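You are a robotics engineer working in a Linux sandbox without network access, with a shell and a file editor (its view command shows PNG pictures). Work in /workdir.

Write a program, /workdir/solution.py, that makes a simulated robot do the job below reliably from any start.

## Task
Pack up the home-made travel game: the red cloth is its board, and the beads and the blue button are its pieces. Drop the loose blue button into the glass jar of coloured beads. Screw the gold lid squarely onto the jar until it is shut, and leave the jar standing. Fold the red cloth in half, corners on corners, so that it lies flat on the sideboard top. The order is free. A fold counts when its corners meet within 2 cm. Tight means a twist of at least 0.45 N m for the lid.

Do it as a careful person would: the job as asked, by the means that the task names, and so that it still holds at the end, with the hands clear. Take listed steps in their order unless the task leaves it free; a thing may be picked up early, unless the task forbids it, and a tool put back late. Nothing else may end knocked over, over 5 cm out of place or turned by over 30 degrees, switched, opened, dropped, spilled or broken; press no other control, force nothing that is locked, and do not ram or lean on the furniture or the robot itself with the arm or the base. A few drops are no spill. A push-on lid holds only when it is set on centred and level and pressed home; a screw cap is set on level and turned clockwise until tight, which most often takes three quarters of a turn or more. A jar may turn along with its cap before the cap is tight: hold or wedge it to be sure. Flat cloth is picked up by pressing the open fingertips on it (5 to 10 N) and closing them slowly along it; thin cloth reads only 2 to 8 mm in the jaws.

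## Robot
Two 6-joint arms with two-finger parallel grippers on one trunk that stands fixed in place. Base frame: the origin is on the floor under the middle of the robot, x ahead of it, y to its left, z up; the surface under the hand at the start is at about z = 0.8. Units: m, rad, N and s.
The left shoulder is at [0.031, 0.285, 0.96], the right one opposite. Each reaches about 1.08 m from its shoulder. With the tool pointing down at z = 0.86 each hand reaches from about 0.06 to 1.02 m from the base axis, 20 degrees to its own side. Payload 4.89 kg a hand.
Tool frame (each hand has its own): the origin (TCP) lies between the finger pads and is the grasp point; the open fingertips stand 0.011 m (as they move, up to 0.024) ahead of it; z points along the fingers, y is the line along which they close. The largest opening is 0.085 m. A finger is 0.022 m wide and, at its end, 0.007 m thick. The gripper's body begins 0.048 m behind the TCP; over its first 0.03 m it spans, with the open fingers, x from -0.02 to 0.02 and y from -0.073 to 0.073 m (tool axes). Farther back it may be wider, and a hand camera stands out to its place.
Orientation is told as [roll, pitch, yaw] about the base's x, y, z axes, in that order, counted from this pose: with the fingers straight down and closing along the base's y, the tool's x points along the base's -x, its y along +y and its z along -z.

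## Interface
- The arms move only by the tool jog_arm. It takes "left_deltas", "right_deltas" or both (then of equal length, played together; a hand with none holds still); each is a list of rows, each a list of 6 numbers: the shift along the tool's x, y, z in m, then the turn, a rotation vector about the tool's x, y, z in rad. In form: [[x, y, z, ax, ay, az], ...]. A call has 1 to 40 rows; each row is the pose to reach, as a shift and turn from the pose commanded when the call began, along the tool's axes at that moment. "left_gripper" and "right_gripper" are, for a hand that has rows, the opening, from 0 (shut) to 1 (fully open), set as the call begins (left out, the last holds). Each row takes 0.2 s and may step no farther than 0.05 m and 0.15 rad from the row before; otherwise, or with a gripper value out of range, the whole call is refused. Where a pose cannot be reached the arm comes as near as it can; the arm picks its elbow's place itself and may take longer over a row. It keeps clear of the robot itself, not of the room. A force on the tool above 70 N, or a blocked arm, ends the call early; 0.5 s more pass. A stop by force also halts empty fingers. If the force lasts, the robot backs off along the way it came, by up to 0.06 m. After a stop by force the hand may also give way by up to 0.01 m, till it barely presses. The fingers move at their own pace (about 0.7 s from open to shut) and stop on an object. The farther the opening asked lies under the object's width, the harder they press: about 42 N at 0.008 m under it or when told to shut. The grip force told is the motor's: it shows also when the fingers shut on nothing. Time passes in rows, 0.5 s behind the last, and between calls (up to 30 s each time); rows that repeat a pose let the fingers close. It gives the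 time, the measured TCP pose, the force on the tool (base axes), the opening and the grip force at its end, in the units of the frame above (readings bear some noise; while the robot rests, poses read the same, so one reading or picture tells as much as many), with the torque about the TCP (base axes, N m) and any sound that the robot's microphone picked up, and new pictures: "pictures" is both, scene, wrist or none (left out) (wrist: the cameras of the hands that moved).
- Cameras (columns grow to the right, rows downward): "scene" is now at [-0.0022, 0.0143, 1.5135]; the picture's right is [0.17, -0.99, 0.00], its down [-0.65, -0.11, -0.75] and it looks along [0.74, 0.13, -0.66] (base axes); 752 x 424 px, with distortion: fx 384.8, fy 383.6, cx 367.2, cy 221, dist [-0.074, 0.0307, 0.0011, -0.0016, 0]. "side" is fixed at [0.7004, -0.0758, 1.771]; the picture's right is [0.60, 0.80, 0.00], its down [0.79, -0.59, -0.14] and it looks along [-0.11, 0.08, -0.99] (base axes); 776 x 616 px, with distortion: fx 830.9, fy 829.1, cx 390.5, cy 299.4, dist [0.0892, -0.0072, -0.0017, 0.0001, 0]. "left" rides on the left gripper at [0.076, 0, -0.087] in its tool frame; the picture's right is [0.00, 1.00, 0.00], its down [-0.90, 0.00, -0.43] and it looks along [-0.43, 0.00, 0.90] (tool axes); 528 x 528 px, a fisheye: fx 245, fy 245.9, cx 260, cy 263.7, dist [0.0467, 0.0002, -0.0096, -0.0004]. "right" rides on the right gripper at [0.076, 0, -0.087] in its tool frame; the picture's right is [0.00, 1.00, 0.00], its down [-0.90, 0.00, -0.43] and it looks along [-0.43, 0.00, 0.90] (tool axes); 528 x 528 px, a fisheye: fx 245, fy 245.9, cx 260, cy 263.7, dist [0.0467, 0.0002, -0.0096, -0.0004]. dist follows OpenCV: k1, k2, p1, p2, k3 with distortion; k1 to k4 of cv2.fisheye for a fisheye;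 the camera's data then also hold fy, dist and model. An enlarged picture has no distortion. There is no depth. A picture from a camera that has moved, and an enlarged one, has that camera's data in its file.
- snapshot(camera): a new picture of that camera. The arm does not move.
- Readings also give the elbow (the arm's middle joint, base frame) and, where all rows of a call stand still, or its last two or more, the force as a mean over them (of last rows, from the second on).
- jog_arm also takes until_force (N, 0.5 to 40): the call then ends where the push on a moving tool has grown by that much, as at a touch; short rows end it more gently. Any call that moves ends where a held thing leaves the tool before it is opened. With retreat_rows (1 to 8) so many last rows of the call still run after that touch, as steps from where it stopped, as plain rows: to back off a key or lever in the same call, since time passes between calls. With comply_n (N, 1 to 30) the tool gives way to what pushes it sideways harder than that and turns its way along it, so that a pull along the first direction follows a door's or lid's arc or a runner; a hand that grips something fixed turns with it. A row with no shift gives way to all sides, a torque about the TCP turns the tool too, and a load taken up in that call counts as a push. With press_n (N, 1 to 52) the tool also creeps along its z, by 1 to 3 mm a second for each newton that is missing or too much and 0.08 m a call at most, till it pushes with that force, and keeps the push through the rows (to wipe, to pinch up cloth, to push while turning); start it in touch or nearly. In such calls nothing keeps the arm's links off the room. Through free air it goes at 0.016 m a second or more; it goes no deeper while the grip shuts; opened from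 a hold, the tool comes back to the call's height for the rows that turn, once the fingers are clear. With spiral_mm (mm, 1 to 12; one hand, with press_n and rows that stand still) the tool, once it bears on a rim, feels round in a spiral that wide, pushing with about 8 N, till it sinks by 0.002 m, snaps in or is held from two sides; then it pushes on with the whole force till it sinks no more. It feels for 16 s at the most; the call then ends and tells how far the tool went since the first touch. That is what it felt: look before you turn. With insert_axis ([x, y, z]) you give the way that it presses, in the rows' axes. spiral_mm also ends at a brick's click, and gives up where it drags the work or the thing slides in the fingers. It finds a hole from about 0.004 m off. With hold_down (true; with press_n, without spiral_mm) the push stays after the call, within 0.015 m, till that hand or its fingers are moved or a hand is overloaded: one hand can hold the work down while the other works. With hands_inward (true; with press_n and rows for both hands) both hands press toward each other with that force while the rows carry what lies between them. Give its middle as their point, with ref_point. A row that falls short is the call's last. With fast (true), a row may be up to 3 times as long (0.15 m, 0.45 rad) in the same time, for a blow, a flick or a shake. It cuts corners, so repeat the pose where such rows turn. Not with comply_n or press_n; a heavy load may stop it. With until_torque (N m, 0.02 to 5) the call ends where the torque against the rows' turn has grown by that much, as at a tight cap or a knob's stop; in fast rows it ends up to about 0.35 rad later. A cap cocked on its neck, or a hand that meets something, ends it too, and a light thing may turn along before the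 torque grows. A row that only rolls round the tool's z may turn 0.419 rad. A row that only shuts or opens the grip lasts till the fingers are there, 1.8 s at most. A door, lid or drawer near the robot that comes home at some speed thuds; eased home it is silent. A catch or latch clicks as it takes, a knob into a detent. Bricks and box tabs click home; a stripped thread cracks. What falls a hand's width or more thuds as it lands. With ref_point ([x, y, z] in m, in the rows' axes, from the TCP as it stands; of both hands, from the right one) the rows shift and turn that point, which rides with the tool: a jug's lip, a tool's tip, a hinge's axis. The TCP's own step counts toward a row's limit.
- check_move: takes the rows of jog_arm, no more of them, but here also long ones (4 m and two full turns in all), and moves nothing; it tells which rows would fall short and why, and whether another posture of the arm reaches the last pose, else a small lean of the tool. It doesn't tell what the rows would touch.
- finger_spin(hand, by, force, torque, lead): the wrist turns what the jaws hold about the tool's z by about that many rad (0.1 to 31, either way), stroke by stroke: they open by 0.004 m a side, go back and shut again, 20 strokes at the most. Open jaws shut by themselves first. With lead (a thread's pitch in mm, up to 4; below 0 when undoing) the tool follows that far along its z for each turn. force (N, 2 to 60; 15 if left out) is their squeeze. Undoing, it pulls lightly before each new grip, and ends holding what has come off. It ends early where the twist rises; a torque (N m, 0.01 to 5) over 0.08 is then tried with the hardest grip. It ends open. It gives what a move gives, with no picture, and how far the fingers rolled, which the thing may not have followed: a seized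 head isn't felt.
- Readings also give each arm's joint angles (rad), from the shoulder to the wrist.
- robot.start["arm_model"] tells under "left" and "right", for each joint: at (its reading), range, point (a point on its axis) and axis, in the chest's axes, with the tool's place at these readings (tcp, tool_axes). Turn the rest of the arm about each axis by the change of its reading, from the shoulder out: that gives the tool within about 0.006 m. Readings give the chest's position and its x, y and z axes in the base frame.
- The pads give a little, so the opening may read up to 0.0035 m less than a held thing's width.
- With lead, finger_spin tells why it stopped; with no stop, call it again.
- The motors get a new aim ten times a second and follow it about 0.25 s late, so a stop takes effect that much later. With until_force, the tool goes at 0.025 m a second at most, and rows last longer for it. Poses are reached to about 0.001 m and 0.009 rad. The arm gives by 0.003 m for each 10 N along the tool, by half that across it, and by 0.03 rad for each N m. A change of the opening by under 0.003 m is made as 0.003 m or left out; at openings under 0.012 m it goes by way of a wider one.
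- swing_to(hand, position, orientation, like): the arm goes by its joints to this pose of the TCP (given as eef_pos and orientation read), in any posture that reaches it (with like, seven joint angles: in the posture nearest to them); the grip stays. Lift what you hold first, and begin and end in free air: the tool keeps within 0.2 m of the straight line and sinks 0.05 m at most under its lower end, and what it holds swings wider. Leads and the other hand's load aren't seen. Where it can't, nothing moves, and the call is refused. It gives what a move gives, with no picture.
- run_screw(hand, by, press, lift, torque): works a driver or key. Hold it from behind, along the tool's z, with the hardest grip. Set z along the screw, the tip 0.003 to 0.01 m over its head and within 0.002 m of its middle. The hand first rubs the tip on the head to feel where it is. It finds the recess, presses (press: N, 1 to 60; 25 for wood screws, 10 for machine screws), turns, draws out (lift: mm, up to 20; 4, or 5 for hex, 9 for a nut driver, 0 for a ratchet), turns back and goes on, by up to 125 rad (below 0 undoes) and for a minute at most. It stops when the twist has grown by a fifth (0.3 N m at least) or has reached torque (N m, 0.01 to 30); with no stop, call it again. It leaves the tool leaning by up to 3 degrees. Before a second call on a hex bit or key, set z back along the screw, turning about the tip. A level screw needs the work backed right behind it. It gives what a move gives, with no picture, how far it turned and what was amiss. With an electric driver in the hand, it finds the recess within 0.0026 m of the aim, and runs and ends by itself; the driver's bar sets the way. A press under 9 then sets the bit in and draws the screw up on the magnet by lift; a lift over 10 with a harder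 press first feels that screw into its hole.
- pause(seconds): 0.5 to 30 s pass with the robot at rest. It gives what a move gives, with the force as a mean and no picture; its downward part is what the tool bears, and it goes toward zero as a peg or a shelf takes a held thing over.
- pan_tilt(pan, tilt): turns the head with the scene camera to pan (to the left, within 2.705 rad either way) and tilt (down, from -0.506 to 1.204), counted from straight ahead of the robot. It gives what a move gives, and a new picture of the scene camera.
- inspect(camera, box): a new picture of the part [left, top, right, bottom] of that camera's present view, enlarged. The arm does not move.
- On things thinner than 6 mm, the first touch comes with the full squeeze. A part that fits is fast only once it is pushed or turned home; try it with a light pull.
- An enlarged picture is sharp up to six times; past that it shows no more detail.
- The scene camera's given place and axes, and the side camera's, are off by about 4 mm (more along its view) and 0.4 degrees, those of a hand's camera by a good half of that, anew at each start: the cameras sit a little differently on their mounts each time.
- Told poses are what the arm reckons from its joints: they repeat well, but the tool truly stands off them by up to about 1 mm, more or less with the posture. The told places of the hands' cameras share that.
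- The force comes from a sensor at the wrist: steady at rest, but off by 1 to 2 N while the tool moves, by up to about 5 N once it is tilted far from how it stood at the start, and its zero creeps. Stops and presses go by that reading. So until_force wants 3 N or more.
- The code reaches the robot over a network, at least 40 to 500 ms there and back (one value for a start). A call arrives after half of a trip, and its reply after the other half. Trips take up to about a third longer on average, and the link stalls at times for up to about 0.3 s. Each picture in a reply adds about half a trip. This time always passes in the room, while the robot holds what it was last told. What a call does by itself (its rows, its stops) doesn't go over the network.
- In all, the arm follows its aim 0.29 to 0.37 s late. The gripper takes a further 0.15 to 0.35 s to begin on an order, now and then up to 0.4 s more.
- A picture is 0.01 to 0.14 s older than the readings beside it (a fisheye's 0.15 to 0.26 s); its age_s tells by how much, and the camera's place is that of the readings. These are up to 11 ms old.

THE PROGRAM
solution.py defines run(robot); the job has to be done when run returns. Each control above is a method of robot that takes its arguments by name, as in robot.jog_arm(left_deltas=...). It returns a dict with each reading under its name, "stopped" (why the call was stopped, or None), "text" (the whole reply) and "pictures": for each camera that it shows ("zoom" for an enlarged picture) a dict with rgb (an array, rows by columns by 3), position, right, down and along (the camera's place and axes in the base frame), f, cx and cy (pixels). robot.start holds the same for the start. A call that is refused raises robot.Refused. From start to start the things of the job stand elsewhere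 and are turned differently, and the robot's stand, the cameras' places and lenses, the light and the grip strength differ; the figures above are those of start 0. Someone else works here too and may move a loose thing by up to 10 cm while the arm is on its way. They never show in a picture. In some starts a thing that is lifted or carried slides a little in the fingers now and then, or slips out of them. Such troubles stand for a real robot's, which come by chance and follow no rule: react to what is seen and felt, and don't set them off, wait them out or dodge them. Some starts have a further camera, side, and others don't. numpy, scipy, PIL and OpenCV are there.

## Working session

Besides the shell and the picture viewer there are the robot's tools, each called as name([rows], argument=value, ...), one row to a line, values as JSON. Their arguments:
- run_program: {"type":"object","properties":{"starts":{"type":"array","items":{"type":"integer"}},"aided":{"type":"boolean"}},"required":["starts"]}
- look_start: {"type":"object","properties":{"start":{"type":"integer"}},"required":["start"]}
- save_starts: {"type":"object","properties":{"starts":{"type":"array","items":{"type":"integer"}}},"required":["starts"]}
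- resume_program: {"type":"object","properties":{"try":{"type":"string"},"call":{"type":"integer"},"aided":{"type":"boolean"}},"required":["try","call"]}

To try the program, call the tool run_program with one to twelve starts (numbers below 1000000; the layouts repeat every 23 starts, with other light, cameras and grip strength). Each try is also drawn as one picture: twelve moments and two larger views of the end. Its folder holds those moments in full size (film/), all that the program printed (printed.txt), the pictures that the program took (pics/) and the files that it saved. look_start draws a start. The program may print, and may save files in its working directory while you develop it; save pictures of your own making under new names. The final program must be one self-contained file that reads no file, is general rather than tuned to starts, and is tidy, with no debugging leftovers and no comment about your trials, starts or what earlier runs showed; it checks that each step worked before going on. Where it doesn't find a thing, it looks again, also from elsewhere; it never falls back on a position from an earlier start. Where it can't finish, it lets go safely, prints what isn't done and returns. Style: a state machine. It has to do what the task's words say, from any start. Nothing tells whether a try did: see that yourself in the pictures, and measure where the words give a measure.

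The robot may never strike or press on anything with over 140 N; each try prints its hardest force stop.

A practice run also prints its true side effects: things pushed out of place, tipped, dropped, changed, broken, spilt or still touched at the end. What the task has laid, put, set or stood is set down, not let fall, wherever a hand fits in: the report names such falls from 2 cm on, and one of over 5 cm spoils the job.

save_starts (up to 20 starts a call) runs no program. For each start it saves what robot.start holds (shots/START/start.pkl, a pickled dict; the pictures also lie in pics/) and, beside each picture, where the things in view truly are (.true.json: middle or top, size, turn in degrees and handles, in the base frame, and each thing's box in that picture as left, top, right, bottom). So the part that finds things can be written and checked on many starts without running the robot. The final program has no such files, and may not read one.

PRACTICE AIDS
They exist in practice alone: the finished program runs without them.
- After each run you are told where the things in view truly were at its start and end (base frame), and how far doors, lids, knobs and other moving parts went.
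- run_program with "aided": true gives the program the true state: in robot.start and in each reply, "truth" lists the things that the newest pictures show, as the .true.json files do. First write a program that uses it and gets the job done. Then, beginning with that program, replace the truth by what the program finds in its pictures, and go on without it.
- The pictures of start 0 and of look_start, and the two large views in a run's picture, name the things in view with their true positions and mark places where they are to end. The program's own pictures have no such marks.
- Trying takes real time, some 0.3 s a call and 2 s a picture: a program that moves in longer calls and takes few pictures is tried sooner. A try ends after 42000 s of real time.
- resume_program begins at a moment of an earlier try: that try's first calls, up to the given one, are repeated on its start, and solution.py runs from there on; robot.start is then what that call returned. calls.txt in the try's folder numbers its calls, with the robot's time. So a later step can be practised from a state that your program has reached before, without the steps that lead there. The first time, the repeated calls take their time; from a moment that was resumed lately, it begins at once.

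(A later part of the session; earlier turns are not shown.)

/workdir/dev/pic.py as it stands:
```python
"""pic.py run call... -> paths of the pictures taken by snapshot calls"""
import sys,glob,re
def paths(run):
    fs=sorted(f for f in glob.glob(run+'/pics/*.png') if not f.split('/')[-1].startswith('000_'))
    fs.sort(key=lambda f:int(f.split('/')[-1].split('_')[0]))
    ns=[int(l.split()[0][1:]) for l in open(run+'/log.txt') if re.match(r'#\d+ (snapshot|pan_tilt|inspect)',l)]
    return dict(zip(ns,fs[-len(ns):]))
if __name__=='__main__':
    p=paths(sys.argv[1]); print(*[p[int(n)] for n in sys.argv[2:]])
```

```bash
cd /workdir; ls; ls dev; wc -l src/*; cat src/b_eyes.py
```

```text
dev
log.txt
pics
runs
shots
solution.py
src
start0
build.sh
common.py
e1.py
e2.py
e3.py
e4.py
e5.py
e6.py
e7.py
e8.py
ed.py
f1.py
f2.py
f3.py
f4.py
folds.py
fv.sh
ids.py
lg.sh
lib0.py
m.png
m0.png
m1.png
m2.png
mkfault.py
mkres.py
mont.py
p1.py
p2.py
p3.py
p4.py
p5.py
pic.py
sol.py
st.sh
sum.sh
summ.py
summ2.py
t1.py
t2.py
t3.py
t4.py
t5.py
tr.py
views.py
wrap.py
  234 src/a_body.py
  364 src/b_eyes.py
  755 src/c_job.py
 1353 total
# ---------------------------------------------------------------- seeing

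class View:
    """A picture as maps of colour, balanced on the white top, that can be read at points in space."""

    def __init__(self, picture, tool_axes=None, opening=WIDE):
        self.picture, self.tool_axes, self.opening = picture, tool_axes, opening
        self.remount(np.zeros(6))
        rgb = picture["rgb"].astype(np.float32)
        grey = rgb.mean(2)
        bright = rgb[grey >= np.percentile(grey, 80)]
        unclipped = bright[bright.max(1) < 250]
        red, green, blue = cv2.split(rgb / (np.median(unclipped if len(unclipped) > 500 else bright, 0) + 1))
        total = red + green + blue + 0.15
        self.maps = {"gold": (np.minimum(red, green) - blue) / total,
                     "red": (red - np.maximum(green, blue)) / total,
                     "blue": (blue - red) / total,
                     "dark": -np.log(total / 3.15)}

    def remount(self, error):
        """Put the camera off its told pose by a shift and a turn, given in its own axes."""
        told = np.array([self.picture[axis] for axis in ("right", "down", "along")], float)
        self.eye = self.picture["position"] + told.T @ error[:3]
        self.axes = rotation(error[3:]).T @ told
        return self

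    def pixels(self, rays):
        camera = self.picture
        k = camera["dist"]
        x, y, z = np.moveaxis(rays @ self.axes.T, -1, 0)
        aside = np.hypot(x, y) + 1e-9
        angle = np.minimum(np.arctan2(aside, z), 1.1)
        if camera["model"] == "fisheye":
            spread = angle * np.polyval([*k[::-1], 1], angle ** 2)
        else:
            spread = np.tan(angle) * np.polyval([k[4], k[1], k[0], 1], np.tan(angle) ** 2)
        column = camera["cx"] + camera["f"] * spread * x / aside
        row = camera["cy"] + camera["fy"] * spread * y / aside
        rows, columns = camera["rgb"].shape[:2]
        inside = (angle < 1.06) & (column > 1) & (row > 1) & (column < columns - 2) & (row < rows - 2)
        return column.astype(np.float32), row.astype(np.float32), inside

    def past_fingers(self, rays):
        if self.tool_axes is None:
            return True
        x, y, z = np.moveaxis(rays @ self.tool_axes, -1, 0)
        inward = np.maximum(-x, 1e-6)
        level = 0.062 * z / inward - 0.087
        between = 0.09 * abs(y) / inward < self.opening / 2 - 0.005
        beside = 0.062 * abs(y) / inward > self.opening / 2 + 0.02
        tips = tip_reach(self.opening)
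        return (level > tips + 0.005) | (between & (level > -0.035)) | (beside & (level > tips - 0.028))

    def sample(self, colour, points):
        """The colour's strength at a 2-D array of points, and which of them are in sight."""
        rays = points - self.eye
        column, row, inside = self.pixels(rays)
        return cv2.remap(self.maps[colour], column, row, cv2.INTER_LINEAR), inside & self.past_fingers(rays)

    def weight(self, points):
        """Near views count for more; this is 1 at half a metre."""
        return (0.25 / np.sum((points - self.eye) ** 2, -1)) ** 2


def plane(area, margin, step, height):
    """A level grid of points over an area (its least and its greatest xy) and a margin of cells."""
    low, high = area[0] - np.multiply(margin, step), area[1] + np.multiply(margin, step)
    x, y = np.meshgrid(np.arange(low[0], high[0], step), np.arange(low[1], high[1], step), indexing="ij")
    return np.dstack([x, y, np.full_like(x, TABLE + height)])


def peak(scores, points, least):
    best = np.unravel_index(scores.argmax(), scores.shape)
    return points[best][:2] if scores[best] >= least else None


def guess_round(views, look, area):
    """The few places in the area where most of a round thing's outline shows."""
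    step = 0.002
    margin = int((look.radius + 0.008) / step) + 1

    def at(grid, radius, angle=0.0):
        i, j = margin + np.rint(radius * heading(angle) / step).astype(int)
        return grid[i:i + grid.shape[0] - 2 * margin, j:j + grid.shape[1] - 2 * margin]

    points = plane(area, margin, step, look.top)
    votes = voters = 0
    for view in views:
        top, seen = view.sample(look.colour, points)
        outside = np.minimum(top, view.sample(look.colour, points - look.side * UP)[0]).clip(0)
        weights = (seen * view.weight(points) / 24).astype(np.float32)
        vote = 0
        for angle in np.arange(24) * np.pi / 12:
            if look.side:
                contrast = at(top, look.radius - 0.005, angle) - at(outside, look.radius + 0.005, angle)
            else:
                beside = np.maximum(at(top, look.radius - 0.007, angle), at(top, look.radius + 0.007, angle))
                contrast = at(top, look.radius, angle) - beside
            vote = vote + at(weights, look.radius, angle) * np.clip(contrast / look.contrast, 0, 1)
            voters = voters + at(weights, look.radius, angle)
        votes = votes + cv2.dilate(vote, np.ones((3, 3)))       # views differ by a few mm
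    scores = votes / np.maximum(voters, np.maximum(1, 0.7 * views[-1].weight(at(points, 0))))
    scores += 0.05 * cv2.GaussianBlur(scores, (0, 0), 2)
    peaks = (scores >= look.share) & (scores == cv2.dilate(scores, np.ones((15, 15))))
    return at(points, 0)[peaks][np.argsort(-scores[peaks])[:4], :2]


def fit_round(view, look, xy):
    """Fit a round thing's outline near xy: its place, and the share of the outline that fits."""
    normals = heading(np.arange(60) * np.pi / 30).T
    model = np.c_[normals, np.ones(len(normals))]
    for span in (0.008, 0.006, 0.005):
        across = np.linspace(-span, span, 41)
        height = TABLE + look.top - look.side * (normals @ (view.eye[:2] - xy) > look.radius)
        spokes = xy + normals[:, None] * (look.radius + across)[:, None]
        profile, seen = view.sample(look.colour, np.dstack([spokes, np.outer(height, np.ones(41))]))
        inner, outer = profile[:, :4].mean(1), profile[:, -4:].mean(1)
        edge = -np.gradient(profile, axis=1) if look.side else profile - np.maximum(inner, outer)[:, None]
        usable = seen.all(1) & ((inner - outer if look.side else edge.max(1)) > 0.6 * look.contrast)
        edge = np.maximum(edge - 0.3 * edge.max(1, keepdims=True), 0) + 1e-9
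        offsets = edge @ across / edge.sum(1)
        weights = 1.0 * usable
        for tolerance in (0.004, 0.002, 0.001, 0.001):
            change = np.linalg.solve((model.T * weights) @ model + np.diag([0.1, 0.1, 3]),
                                     (model.T * weights) @ offsets)
            misses = offsets - model @ change
            weights = usable / (1 + (misses / tolerance) ** 2) ** 2
        xy = xy + change[:2]
    right_size = abs(change[2]) < 0.001 + 0.007 * np.linalg.norm(over(xy, look.top) - view.eye)
    return xy, right_size * np.mean(usable & (abs(misses) < 0.0012))


def find_round(views, look, area):
    """The place in the area at which a round thing fits in the most views, two at least; or None."""
    agreeing = [[xy for xy, fit in (fit_round(view, look, guess) for view in views)
                 if fit > 0.6 and np.linalg.norm(xy - guess) < 0.01]
                for guess in guess_round(views, look, area)]
    places = max(agreeing, key=len, default=[])
    return np.median(places, 0) if len(places) >= 2 else None


def overhang(view, look, xy):
    """How far a disc's edge, on the side away from the camera, seems to lie beyond its place at xy."""
    away, across = unit(xy - view.eye[:2]), np.linspace(-0.015, 0.015, 61)
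    profile, _ = view.sample(look.colour, np.array([[over(xy + (look.radius + d) * away, look.top) for d in across]]))
    return across[np.argmin(np.gradient(profile[0]))]


def mount_errors(views, things):
    """How each hand's camera sits off its told pose, if all (hand, view) are to agree on some {look: xy}."""
    fits = [(hand, view, look, *fit_round(view, look, things[look])) for (hand, view), look in product(views, things)]
    sightings = [fit[:4] for fit in fits if fit[4] > 0.8]
    model = np.zeros((len(sightings), 2, 12 + 2 * len(things)))
    for rows, (hand, view, look, xy) in zip(model, sightings):
        ray = over(xy, look.top) - view.eye
        onto_level = np.c_[np.eye(2), -ray[:2] / ray[2]]
        camera, thing = 6 * list(SIDE).index(hand), 12 + 2 * list(things).index(look)
        rows[:, camera:camera + 6] = -onto_level @ np.vstack([view.axes, np.cross(view.axes, ray)]).T
        rows[:, thing:thing + 2] = np.eye(2)
    model = model.reshape(-1, model.shape[2])
    places = np.ravel([xy for *_, xy in sightings])
    spread = np.r_[np.tile(np.repeat([0.0025, 0.004], 3), 2), np.full(2 * len(things), 100.0)]
    weights = np.ones(len(places))
    for tolerance in (0.004, 0.002, 0.001, 0.001):
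        unknowns = np.linalg.solve((model.T * weights) @ model + np.diag((0.0005 / spread) ** 2),
                                   (model.T * weights) @ places)
        weights = 1 / (1 + ((places - model @ unknowns) / tolerance) ** 2)
    return dict(zip(SIDE, unknowns[:12].reshape(2, 6)))


def mosaic(views, colour, points, treat=lambda values: values):
    """The weighted mean of what some views show at a grid of points."""
    total = weights = 0
    for view in views:
        values, seen = view.sample(colour, points)
        weight = seen * view.weight(points)
        total, weights = total + weight * treat(values), weights + weight
    return total / np.maximum(weights, 0.01)


def straight_edges(views, points, axis):
    """How clearly the views show an edge across the grid's x (axis 0) or y (axis 1)."""
    along, across = ((13, 1), (1, 11)) if axis == 0 else ((1, 13), (11, 1))

    def edges(values):
        slope = abs(cv2.blur(np.gradient(cv2.GaussianBlur(values, (0, 0), 0.8), axis=axis), along))
        slope = slope / (slope + 0.02)
        return slope - cv2.blur(slope, across)

    return mosaic(views, "dark", points, edges)


def find_drawer_box(views, area):
    """The middle of the drawer box, by the edges of its foot and its top."""
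    step = 0.0025
    nx, ny = np.rint(np.array(DRAWER_BOX[:2]) / 2 / step).astype(int)
    scores = 0
    for height in (0, DRAWER_BOX[2]):
        points = plane(area, (nx, ny), step, height)
        ends = cv2.blur(straight_edges(views, points, 0), (2 * ny, 1))[:, ny:-ny]
        flanks = cv2.blur(straight_edges(views, points, 1), (1, 2 * nx))[nx:-nx]
        edges = [ends[:-2 * nx], ends[2 * nx:], flanks[:, :-2 * ny], flanks[:, 2 * ny:]]
        scores = scores + np.mean(np.minimum(edges, 0.2), 0) / 2
    return peak(scores, points[nx:-nx, ny:-ny], 0.06)


def find_control_box(views, area):
    """The middle of the heat press's control box, by its blue top."""
    step = 0.005
    nx, ny = np.rint(np.array(CONTROL_BOX[:2]) / step).astype(int)
    points = plane(area, 0, step, CONTROL_BOX[2])
    blue = mosaic(views, "blue", points, lambda values: values > 0.06)
    blue = cv2.morphologyEx(blue, cv2.MORPH_CLOSE, np.ones((nx // 2, 1)))
    foot = mosaic(views, "blue", points - CONTROL_BOX[2] * UP, lambda values: values > 0.06)
    block = np.minimum(blue, cv2.morphologyEx(foot, cv2.MORPH_CLOSE, np.ones((nx * 3 // 4, 1))))
    return peak(cv2.blur(block, (ny, nx)), points, 0.5)


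def find_back_edge(views, area):
    """The x of the sideboard's back edge."""
    points = plane(area, 0, 0.0025, 0)
    found = peak(np.median(straight_edges(views, points, 0), 1), points[:, 0], 0.1)
    return None if found is None else found[0]


class Cloth(NamedTuple):
    near: dict          # the corners nearer the robot, by the hand on their side
    far: dict

    @property
    def middle(self):
        return np.mean([*self.near.values(), *self.far.values()], 0)

    @property
    def along(self):
        """The direction from the near edge to the far one."""
        return unit(sum(self.far[hand] - self.near[hand] for hand in SIDE))

    def length(self, hand):
        return np.linalg.norm(self.far[hand] - self.near[hand])

    @property
    def width(self):
        return np.linalg.norm(self.near["left"] - self.near["right"])

    def outward(self, hand):
        return SIDE[hand] * np.array([-self.along[1], self.along[0]])

    def distance(self, xy):
        """How far a place is outside the cloth."""
        corners = np.float32([self.near["left"], self.near["right"], self.far["right"], self.far["left"]])
        return -cv2.pointPolygonTest(corners, tuple(map(float, xy)), True)


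def find_cloth(views, area, step=0.001):
    """The largest patch of the cloth's red in the area, or None. Fingers may split it in the views."""
    points = plane(area, 0, step, 0.001)
    red = mosaic(views, "red", points)
    mask = cv2.morphologyEx((red > 0.11).astype(np.uint8), cv2.MORPH_OPEN, np.ones((3, 3)))
    _, labels, stats, _ = cv2.connectedComponentsWithStats(mask)
    mask[stats[labels, cv2.CC_STAT_AREA] * step ** 2 < 0.04 * np.prod(CLOTH)] = 0
    count, labels = cv2.connectedComponents(cv2.dilate(mask, np.ones((int(0.04 / step),) * 2)))
    patches = [patch for patch in (mask * labels == label for label in range(1, count))
               if 0.15 < patch.sum() * step ** 2 / np.prod(CLOTH) < 1.4 and np.median(red[patch]) > 0.295]
    if not patches:
        return None
    cells = points[max(patches, key=np.sum)][:, :2]
    turn = wrapped(4 * np.radians(cv2.minAreaRect(cells.astype(np.float32) * 1000)[2])) / 4
    near, far = ({hand: cells[np.argmax(cells @ heading(turn + side * diagonal))] for hand, side in SIDE.items()}
                 for diagonal in (0.75 * np.pi, 0.25 * np.pi))
    return Cloth(near, far)


# ---------------------------------------------------------------- moving

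class Arms:
    """The robot's controls in terms of poses in the base frame."""

    def __init__(self, robot):
        self.robot = robot
        self.reading = robot.start
        self.mounts = {hand: np.zeros(6) for hand in SIDE}

    def pose(self, hand):
        tcp = np.array(self.reading[hand + "_eef_pos"], float)
        turn = Rotation.from_euler("xyz", self.reading[hand + "_orientation"]).as_matrix()
        lean = unit(np.cross(UP, turn[:, 2])) * np.arccos(min(1.0, turn[2, 2]))
        level = rotation(-lean) @ turn
        easy = bearing(hand, tcp)
        return Pose(tcp, easy + wrapped(np.arctan2(level[1, 0], level[0, 0]) - easy), lean)

    def width(self, hand):
        return self.reading[hand + "_width"]

    def twisting(self, hand):
        """The torque that resists turning the hand clockwise, seen from above."""
        return self.reading[hand + "_ft_torque"][2]

    def look(self, hand):
        picture = self.robot.snapshot(camera=hand)["pictures"][hand]
        return View(picture, self.pose(hand).axes, self.width(hand)).remount(self.mounts[hand])

    def jog(self, rows, opening=None, **options):
        """One jog_arm call with rows for each hand named; gives the reason if it was stopped."""
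        for hand in rows:
            options[hand + "_deltas"] = np.asarray(rows[hand], float).tolist()
            if opening is not None:
                options[hand + "_gripper"] = float(min(1.0, opening / WIDE))
        try:
            self.reading = self.robot.jog_arm(**options)
        except self.robot.Refused as refusal:
            raise Setback(f"a move was refused: {refusal}") from refusal
        return self.reading["stopped"]

    def stay(self, hands, rows=1, **options):
        return self.jog({hand: np.zeros((rows, 6)) for hand in hands}, **options)

    def follow(self, ways, step=0.04, rest=0, **options):
        """Take each hand named through its list of poses; gives the reason if it was stopped."""
        track = [{hand: self.pose(hand) for hand in ways}]
        for poses in zip(*ways.values()):
            start, goal = track[-1], dict(zip(ways, poses))
            count = 1 + int(max(max(np.linalg.norm(b.tcp - a.tcp) / step,
                                    (np.linalg.norm(b.lean - a.lean) + abs(b.twist - a.twist)) / 0.135)
                                for a, b in zip(start.values(), poses)))
            track += [{hand: start[hand].toward(goal[hand], (i + 1) / count) for hand in ways}
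                      for i in range(count)]
        track += track[-1:] * rest
        for first in range(1, len(track), 40):
            rows = {}
            for hand in ways:
                here = self.pose(hand)
                rows[hand] = [np.r_[here.axes.T @ (poses[hand].tcp - here.tcp),
                                    Rotation.from_matrix(here.axes.T @ poses[hand].axes).as_rotvec()]
                              for poses in track[first:first + 40]]
            if self.jog(rows, **options):
                break
        return self.reading["stopped"]

    def move(self, ways, **options):
        """Like follow, for ways on which nothing should be met."""
        stopped = self.follow(ways, **options)
        if stopped:
            raise Setback(f"a move was stopped: {stopped}")
        for hand, way in ways.items():
            if np.linalg.norm(self.pose(hand).tcp - way[-1].tcp) > 0.006:
                raise Setback(f"the {hand} hand fell short of its goal")

    def travel(self, goals, opening=None):
        """Up to the cruising height, across, and down to the goals, to rest there."""
        ways = {hand: [self.pose(hand).overhead(), goal.overhead(), goal] for hand, goal in goals.items()}
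        self.move(ways, opening=opening, rest=1)

    def lower_to_touch(self, hand, depth, force=4):
        """Go straight down by the depth at most; tells whether something was met."""
        return bool(self.follow({hand: [self.pose(hand).raised(-depth)]}, step=0.0025, until_force=force))

    def park(self, *hands):
        goals = {hand: parking_pose(hand) for hand in hands
                 if np.linalg.norm(self.pose(hand).tcp - parking_pose(hand).tcp) > 0.01}
        if goals:
            self.travel(goals)
```

```bash
cd /workdir; cat dev/views.py dev/t5.py dev/build.sh; ls runs/034_start120; cat runs/034_start120/printed.txt | head -30
```

```text
import re,json,glob,pickle,cv2,numpy as np
from sol import *
from pic import paths
def getview(run,n,mount=True):
    run='/workdir/runs/'+run; f=paths(run)[n]; cam=json.load(open(f[:-4]+'.json')); cam['rgb']=cv2.imread(f)[...,::-1].copy()
    hand='left' if 'left' in f else 'right'; L=open(run+'/log.txt').read().split('\n'); truth=None
    for i,l in enumerate(L):
        m=re.match(r'#(\d+) [\d.]+ '+hand[0]+r' n.* p(\[.*?\]) o(\[.*?\]) F.* w([\d.]+) ',l)
        if m and int(m.group(1))<n: p,o,w=np.array(eval(m.group(2))),eval(m.group(3)),float(m.group(4))
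        if l.startswith(f'#{n} snapshot') and L[i+1].startswith('  TRUE'): truth={t[0]:t[1:] for t in eval('['+L[i+1][7:].replace(') (','),(')+']')}
    v=View(cam,Rotation.from_euler('xyz',o).as_matrix()@FINGERS_DOWN,w)
    st=[int(re.search(r'state(\d+)',x).group(1)) for x in glob.glob(run+'/state*.pkl')]; st=[s for s in st if s<n]
    v.state=pickle.load(open(f'{run}/state{max(st)}.pkl','rb')) if st else None
    if st and mount: v.remount(v.state['mounts'][hand])
    v.tcp=p; v.truth=truth; v.hand=hand
    return v
def calls_before(run,tag):
    out=[];last=None
    for l in open('/workdir/runs/'+run+'/log.txt'):
        m=re.match(r'#(\d+) snapshot',l)
        if m: last=int(m.group(1))
        if l.startswith(tag): out.append(last)
    return out
from t4 import *
def one(run):
    res=[]; c=None
    for i,ns in enumerate(surveys(run)):
        V=[getview(run,n) for n in ns]; T={}
        for v in V: T.update(v.truth or {})
        if 'bead jar' not in T or 'lid' not in T: res.append(f'{run} {ns[0]} no truth'); continue
        if c is None: c=np.mean(T['red patch'][0],0)[:2]
        area=(c+[-0.21,-0.55],c+[0.38,0.5])
        true={'jar':T['bead jar'][0],'lid':T['lid'][0],'button':T.get('button',[[0,0,1]])[0],'pen pot':[*(c+[.24,-.16]),0]}
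        if i==0:
            P={LOOKS[n]:find_round(V,LOOKS[n],area) for n in true}; M=mount_errors([(v.hand,v) for v in V],{k:p for k,p in P.items() if p is not None}); [v.remount(M[v.hand]) for v in V]
        on=true['lid'][2]>0.89
        for name,look,there in (('jar',LOOKS['jar'],not on),('jar',SHUT_JAR,on),('lid',LOOKS['lid'],not on),('button',LOOKS['button'],true['button'][2]<0.81),('pen pot',LOOKS['pen pot'],True)):
            p=find_round(V,look,area); e=None if p is None else np.linalg.norm(p-true[name][:2])
            if there and (e is None or e>0.002) or not there and e is not None: res.append(f'{run} #{ns[0]} {name} {look.top} there={there} {p if p is None else p-c} {e and round(e,4)}')
    return res,i+1
if __name__=='__main__':
    from multiprocessing import Pool
    runs=[r.split('/')[-1] for r in sorted(glob.glob('/workdir/runs/'+sys.argv[1]+'_*'))]
    R=Pool(2).map(one,runs); print(sum(r[1] for r in R),'surveys'); print(*sum((r[0] for r in R),[]),sep='\n')
cd /workdir
cat src/a_body.py src/b_eyes.py src/c_job.py > dev/sol.py
if [ "$1" = final ]; then grep -v "print('DBG" dev/sol.py > solution.py; else cat dev/sol.py dev/wrap.py $1 > solution.py; fi
calls.txt
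film
film.png
log.txt
pics
printed.txt
solution.py
state108.pkl
state131.pkl
state36.pkl
state48.pkl
state60.pkl
state72.pkl
state84.pkl
state96.pkl
    not seen yet: jar
    not seen yet: jar
    the jar has not been found
    the jar has not been found
    the jar has not been found
    the jar has not been found
    the jar has not been found
    the jar has not been found
NOT done: the button is in the jar
NOT done: the lid is screwed shut
NOT done: the jar stands in its own place
```

```bash
cd /workdir; cat src/a_body.py
```

```text
"""Pack up the travel game: button into the jar, lid screwed shut, cloth folded in half.

The jar is carried to a free spot beside the cloth, where one hand can hold it while the
other screws the lid on and where it is out of the way of the fold. Then it goes back.
Everything is found with the hands' cameras. Lengths are in m, angles in rad.
"""
from itertools import product
from typing import NamedTuple

import cv2
import numpy as np
from scipy.spatial.transform import Rotation

TABLE = 0.8
CRUISE = 1.0            # a TCP this high passes over all loose things
CARRYING = 0.025        # a load this high stays off the top even if it slides in the fingers
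UP = np.array([0.0, 0.0, 1.0])
FINGERS_DOWN = np.diag([-1.0, 1.0, -1.0])
SIDE = {"left": 1, "right": -1}
OTHER = {"left": "right", "right": "left"}
HOLDER, TURNER = "right", "left"
WIDE = 0.085            # the largest opening
SHUT = 0.0006           # jaws that read less are empty


class Setback(Exception):
    """A step did not have the result that it should have."""


# ---------------------------------------------------------------- the things

class Round(NamedTuple):
    """How a round thing looks: a disc with a side, or a thin ring (side 0)."""
    colour: str
    contrast: float
    radius: float
    top: float
    side: float
    share: float        # so much of its outline has to show, at least


class Grip(NamedTuple):
    """How a thing is gripped from above, and the room that it takes."""
    opening: float      # before the grip
    widths: tuple       # what the jaws read when they hold it
    height: float       # of the grip's middle over the table
    tips: float         # of the fingertips over the table
    on_cloth: float     # so much higher on the cloth, which the fingers would catch
    pitches: tuple      # leans of the tool that will do, the best one first
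    radius: float
    top: float


LOOKS = {
    "jar": Round("gold", 0.03, 0.0295, 0.092, 0.0, 0.45),
    "lid": Round("gold", 0.10, 0.0305, 0.015, 0.015, 0.62),
    "button": Round("blue", 0.18, 0.0095, 0.004, 0.004, 0.35),
    "pen pot": Round("dark", 0.12, 0.039, 0.095, 0.0, 0.45),
}
SHUT_JAR = LOOKS["lid"]._replace(top=0.112, side=0.02, share=0.72)
GRIPS = {
    "jar": Grip(WIDE, (0.051, 0.064), 0.104, 0.093, 0.0, (0.2, 0.35, 0.0, 0.5, 0.65), 0.036, 0.112),
    "lid": Grip(WIDE, (0.058, 0.064), 0.009, 0.003, 0.005, (0.0, 0.15, 0.3, 0.45), 0.0305, 0.015),
    "button": Grip(0.036, (0.018, 0.024), 0.002, 0.001, 0.0, (0.0,), 0.011, 0.004),
}
DRAWER_BOX = (0.13, 0.206, 0.129)
CONTROL_BOX = (0.16, 0.14, 0.085)
CLOTH = (0.25, 0.17)


# ---------------------------------------------------------------- poses and room

def rotation(vector):
    return cv2.Rodrigues(np.asarray(vector, float))[0]


def unit(vector):
    return vector / (np.linalg.norm(vector) + 1e-12)


def heading(angle):
    return np.array([np.cos(angle), np.sin(angle)])


def wrapped(angle):
    return (angle + np.pi) % (2 * np.pi) - np.pi


def over(xy, height):
    return np.array([xy[0], xy[1], TABLE + height])


def shoulder(hand):
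    return np.array([0.06, 0.42 * SIDE[hand], 0.96])


def bearing(hand, place):
    """The twist of the tool over a place that leaves the wrist the most play either way."""
    x, y = place[:2] - shoulder(hand)[:2]
    return np.arctan2(y, x) + 0.2 * SIDE[hand]


def tip_reach(opening):
    """How far the fingertips stand ahead of the TCP."""
    return np.interp(opening, [0.022, 0.04, 0.06, 0.085], [0.0238, 0.0221, 0.0187, 0.011])


class Pose(NamedTuple):
    """A tool pose: fingers down, twisted about the vertical, then leant by a rotation vector."""
    tcp: np.ndarray
    twist: float
    lean: np.ndarray = np.zeros(3)

    @property
    def axes(self):
        return rotation(self.lean) @ rotation(self.twist * UP) @ FINGERS_DOWN

    def pitched(self, pitch, toward):
        return self._replace(lean=pitch * np.array([np.sin(toward), -np.cos(toward), 0.0]))

    def shifted(self, xy):
        return self._replace(tcp=self.tcp + [xy[0], xy[1], 0.0])

    def raised(self, height):
        return self._replace(tcp=self.tcp + height * UP)

    def backed(self, distance):
        return self._replace(tcp=self.tcp - distance * self.axes[:, 2])

    def overhead(self):
        """Drawn back along the fingers as far as the cruising height."""
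        rise = max(0.0, CRUISE - self.tcp[2])
        back = self.backed(rise)
        return back.raised(self.tcp[2] + rise - back.tcp[2])

    def toward(self, other, share):
        return Pose(*(a + (b - a) * share for a, b in zip(self, other)))


def parking_pose(hand):
    return Pose(np.array([0.33, 0.28 * SIDE[hand], 1.1]), 0.0)


def grip_pose(grip, xy, twist, pitch):
    """The pose in which the shut fingers hold a thing that stands at xy."""
    beyond = (grip.height - grip.tips - 0.011 * abs(np.sin(pitch))) / np.cos(pitch)
    pose = Pose(over(xy, grip.height), twist).pitched(pitch, twist)
    return pose.backed(tip_reach(np.mean(grip.widths)) - beyond)


def holding_pose(xy):
    """The pose that holds the jar from the side, with the camera on top and the wrist raised."""
    pitch = np.radians(76)
    x, y = xy - shoulder(HOLDER)[:2]
    toward = np.arctan2(y, x) + np.arccos(min(1, (0.127 + 0.2423 * np.sin(pitch)) / np.hypot(x, y)))
    return Pose(over(xy - 0.008 * heading(toward), 0.036), toward - np.pi).pitched(pitch, toward)


def hand_outline(opening):
    """Points on the hand's edges in the tool frame: finger, links, body, plug and camera."""
    half, tip, spread = opening / 2, tip_reach(opening), opening / WIDE
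    finger = [(0.011, half, tip), (0.011, half + 0.007, tip), (0.011, half + 0.014, tip - 0.007),
              (0.011, half + 0.014, tip - 0.04), (0.014, half + 0.033, tip - 0.047),
              (0.019, 0.067, -0.066 - 0.02 * spread), (0.019, 0.067, -0.08 - 0.02 * spread),
              (0.02, 0.035, -0.095), (0.02, 0.035, -0.15), (0.038, 0.012, -0.15), (0.036, 0.012, -0.095),
              (0.02, 0.02, -0.065), (0.02, half + 0.012, tip - 0.042)]
    plug = [(-0.036, 0.015, -0.086), (-0.053, 0.015, -0.086), (-0.053, 0.015, -0.123)]
    camera = [(0.038, 0.006, -0.125), (0.064, 0.013, -0.096), (0.087, 0.013, -0.085),
              (0.098, 0.013, -0.108), (0.075, 0.013, -0.119)]
    edges = [edge for line in (finger, np.multiply(finger, [-1, 1, 1]), plug, camera) for edge in zip(line, line[1:])]
    points = np.vstack([np.linspace(a, b, 2 + int(np.linalg.norm(np.subtract(a, b)) / 0.007)) for a, b in edges])
    return np.vstack([points, points * [1, -1, 1]])


def arm_line(hand, pose):
    """Points along the middle of the forearm and the wrist; None if the pose is out of reach."""
    upper, fore, side, base = 0.425, 0.392, SIDE[hand], shoulder(hand)
    along = pose.axes[:, 2]
    wrist = pose.tcp - 0.2423 * along
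    x, y, _ = wrist - base
    ahead = np.r_[heading(np.arctan2(y, x) + side * np.arcsin(0.127 / max(np.hypot(x, y), 0.13))), 0]
    inward = side * np.cross(ahead, UP)
    knuckle = wrist - 0.1 * unit(side * np.cross(inward, along))
    cuff = knuckle - 0.127 * inward
    span = np.linalg.norm(cuff - base)
    if not 0.2 < span < upper + fore - 0.01 or abs(pose.twist - bearing(hand, wrist)) > 2.8:
        return None
    rise = (np.arcsin((cuff[2] - base[2]) / span)
            + np.arccos((upper ** 2 + span ** 2 - fore ** 2) / (2 * upper * span)))
    elbow = base + upper * (np.cos(rise) * ahead + np.sin(rise) * UP)
    return np.vstack([np.linspace(elbow, cuff, 12), cuff - 0.025 * inward, knuckle, wrist])


class Solid(NamedTuple):
    """Something in the way: a rectangle, grown by a radius, between two heights over the table."""
    xy: np.ndarray
    half: tuple
    radius: float
    top: float
    foot: float = -1.0


def gap(points, solids):
    """The least distance between some points and some solids."""
    least = 1.0
    for solid in solids:
        aside = np.hypot(*np.maximum(abs(points[:, :2] - solid.xy) - solid.half, 0).T) - solid.radius
        heights = points[:, 2] - TABLE
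        least = min(least, np.hypot(aside.clip(0), heights - heights.clip(solid.foot, solid.top)).min())
    return least


def room(hand, poses, outline, solids):
    """The least clearance of hand and arm in some poses; 0 or less if they touch or can't reach."""
    least, solids = 1.0, [*solids, Solid(parking_pose(OTHER[hand]).tcp[:2], (0, 0), 0.09, 1)]
    for pose in poses:
        arm = arm_line(hand, pose)
        if arm is None or least <= 0:
            return -1.0
        least = min(least, gap(arm, solids) - 0.055, gap(pose.tcp + outline @ pose.axes.T, solids))
    return least


def way_in(pose):
    """Poses on the way down to a pose from the cruising height, and the one that lifts a load off it."""
    return [pose.toward(pose.overhead(), share) for share in (0, 0.15, 0.3, 0.6, 1)] + [pose.raised(CARRYING + 0.01)]


def standing_outline(grip, xy):
    """Points on the surface of a thing that stands at xy."""
    return np.array([over(xy + grip.radius * heading(angle), height)
                     for angle in np.arange(16) * np.pi / 8 for height in (0, grip.top)])
```

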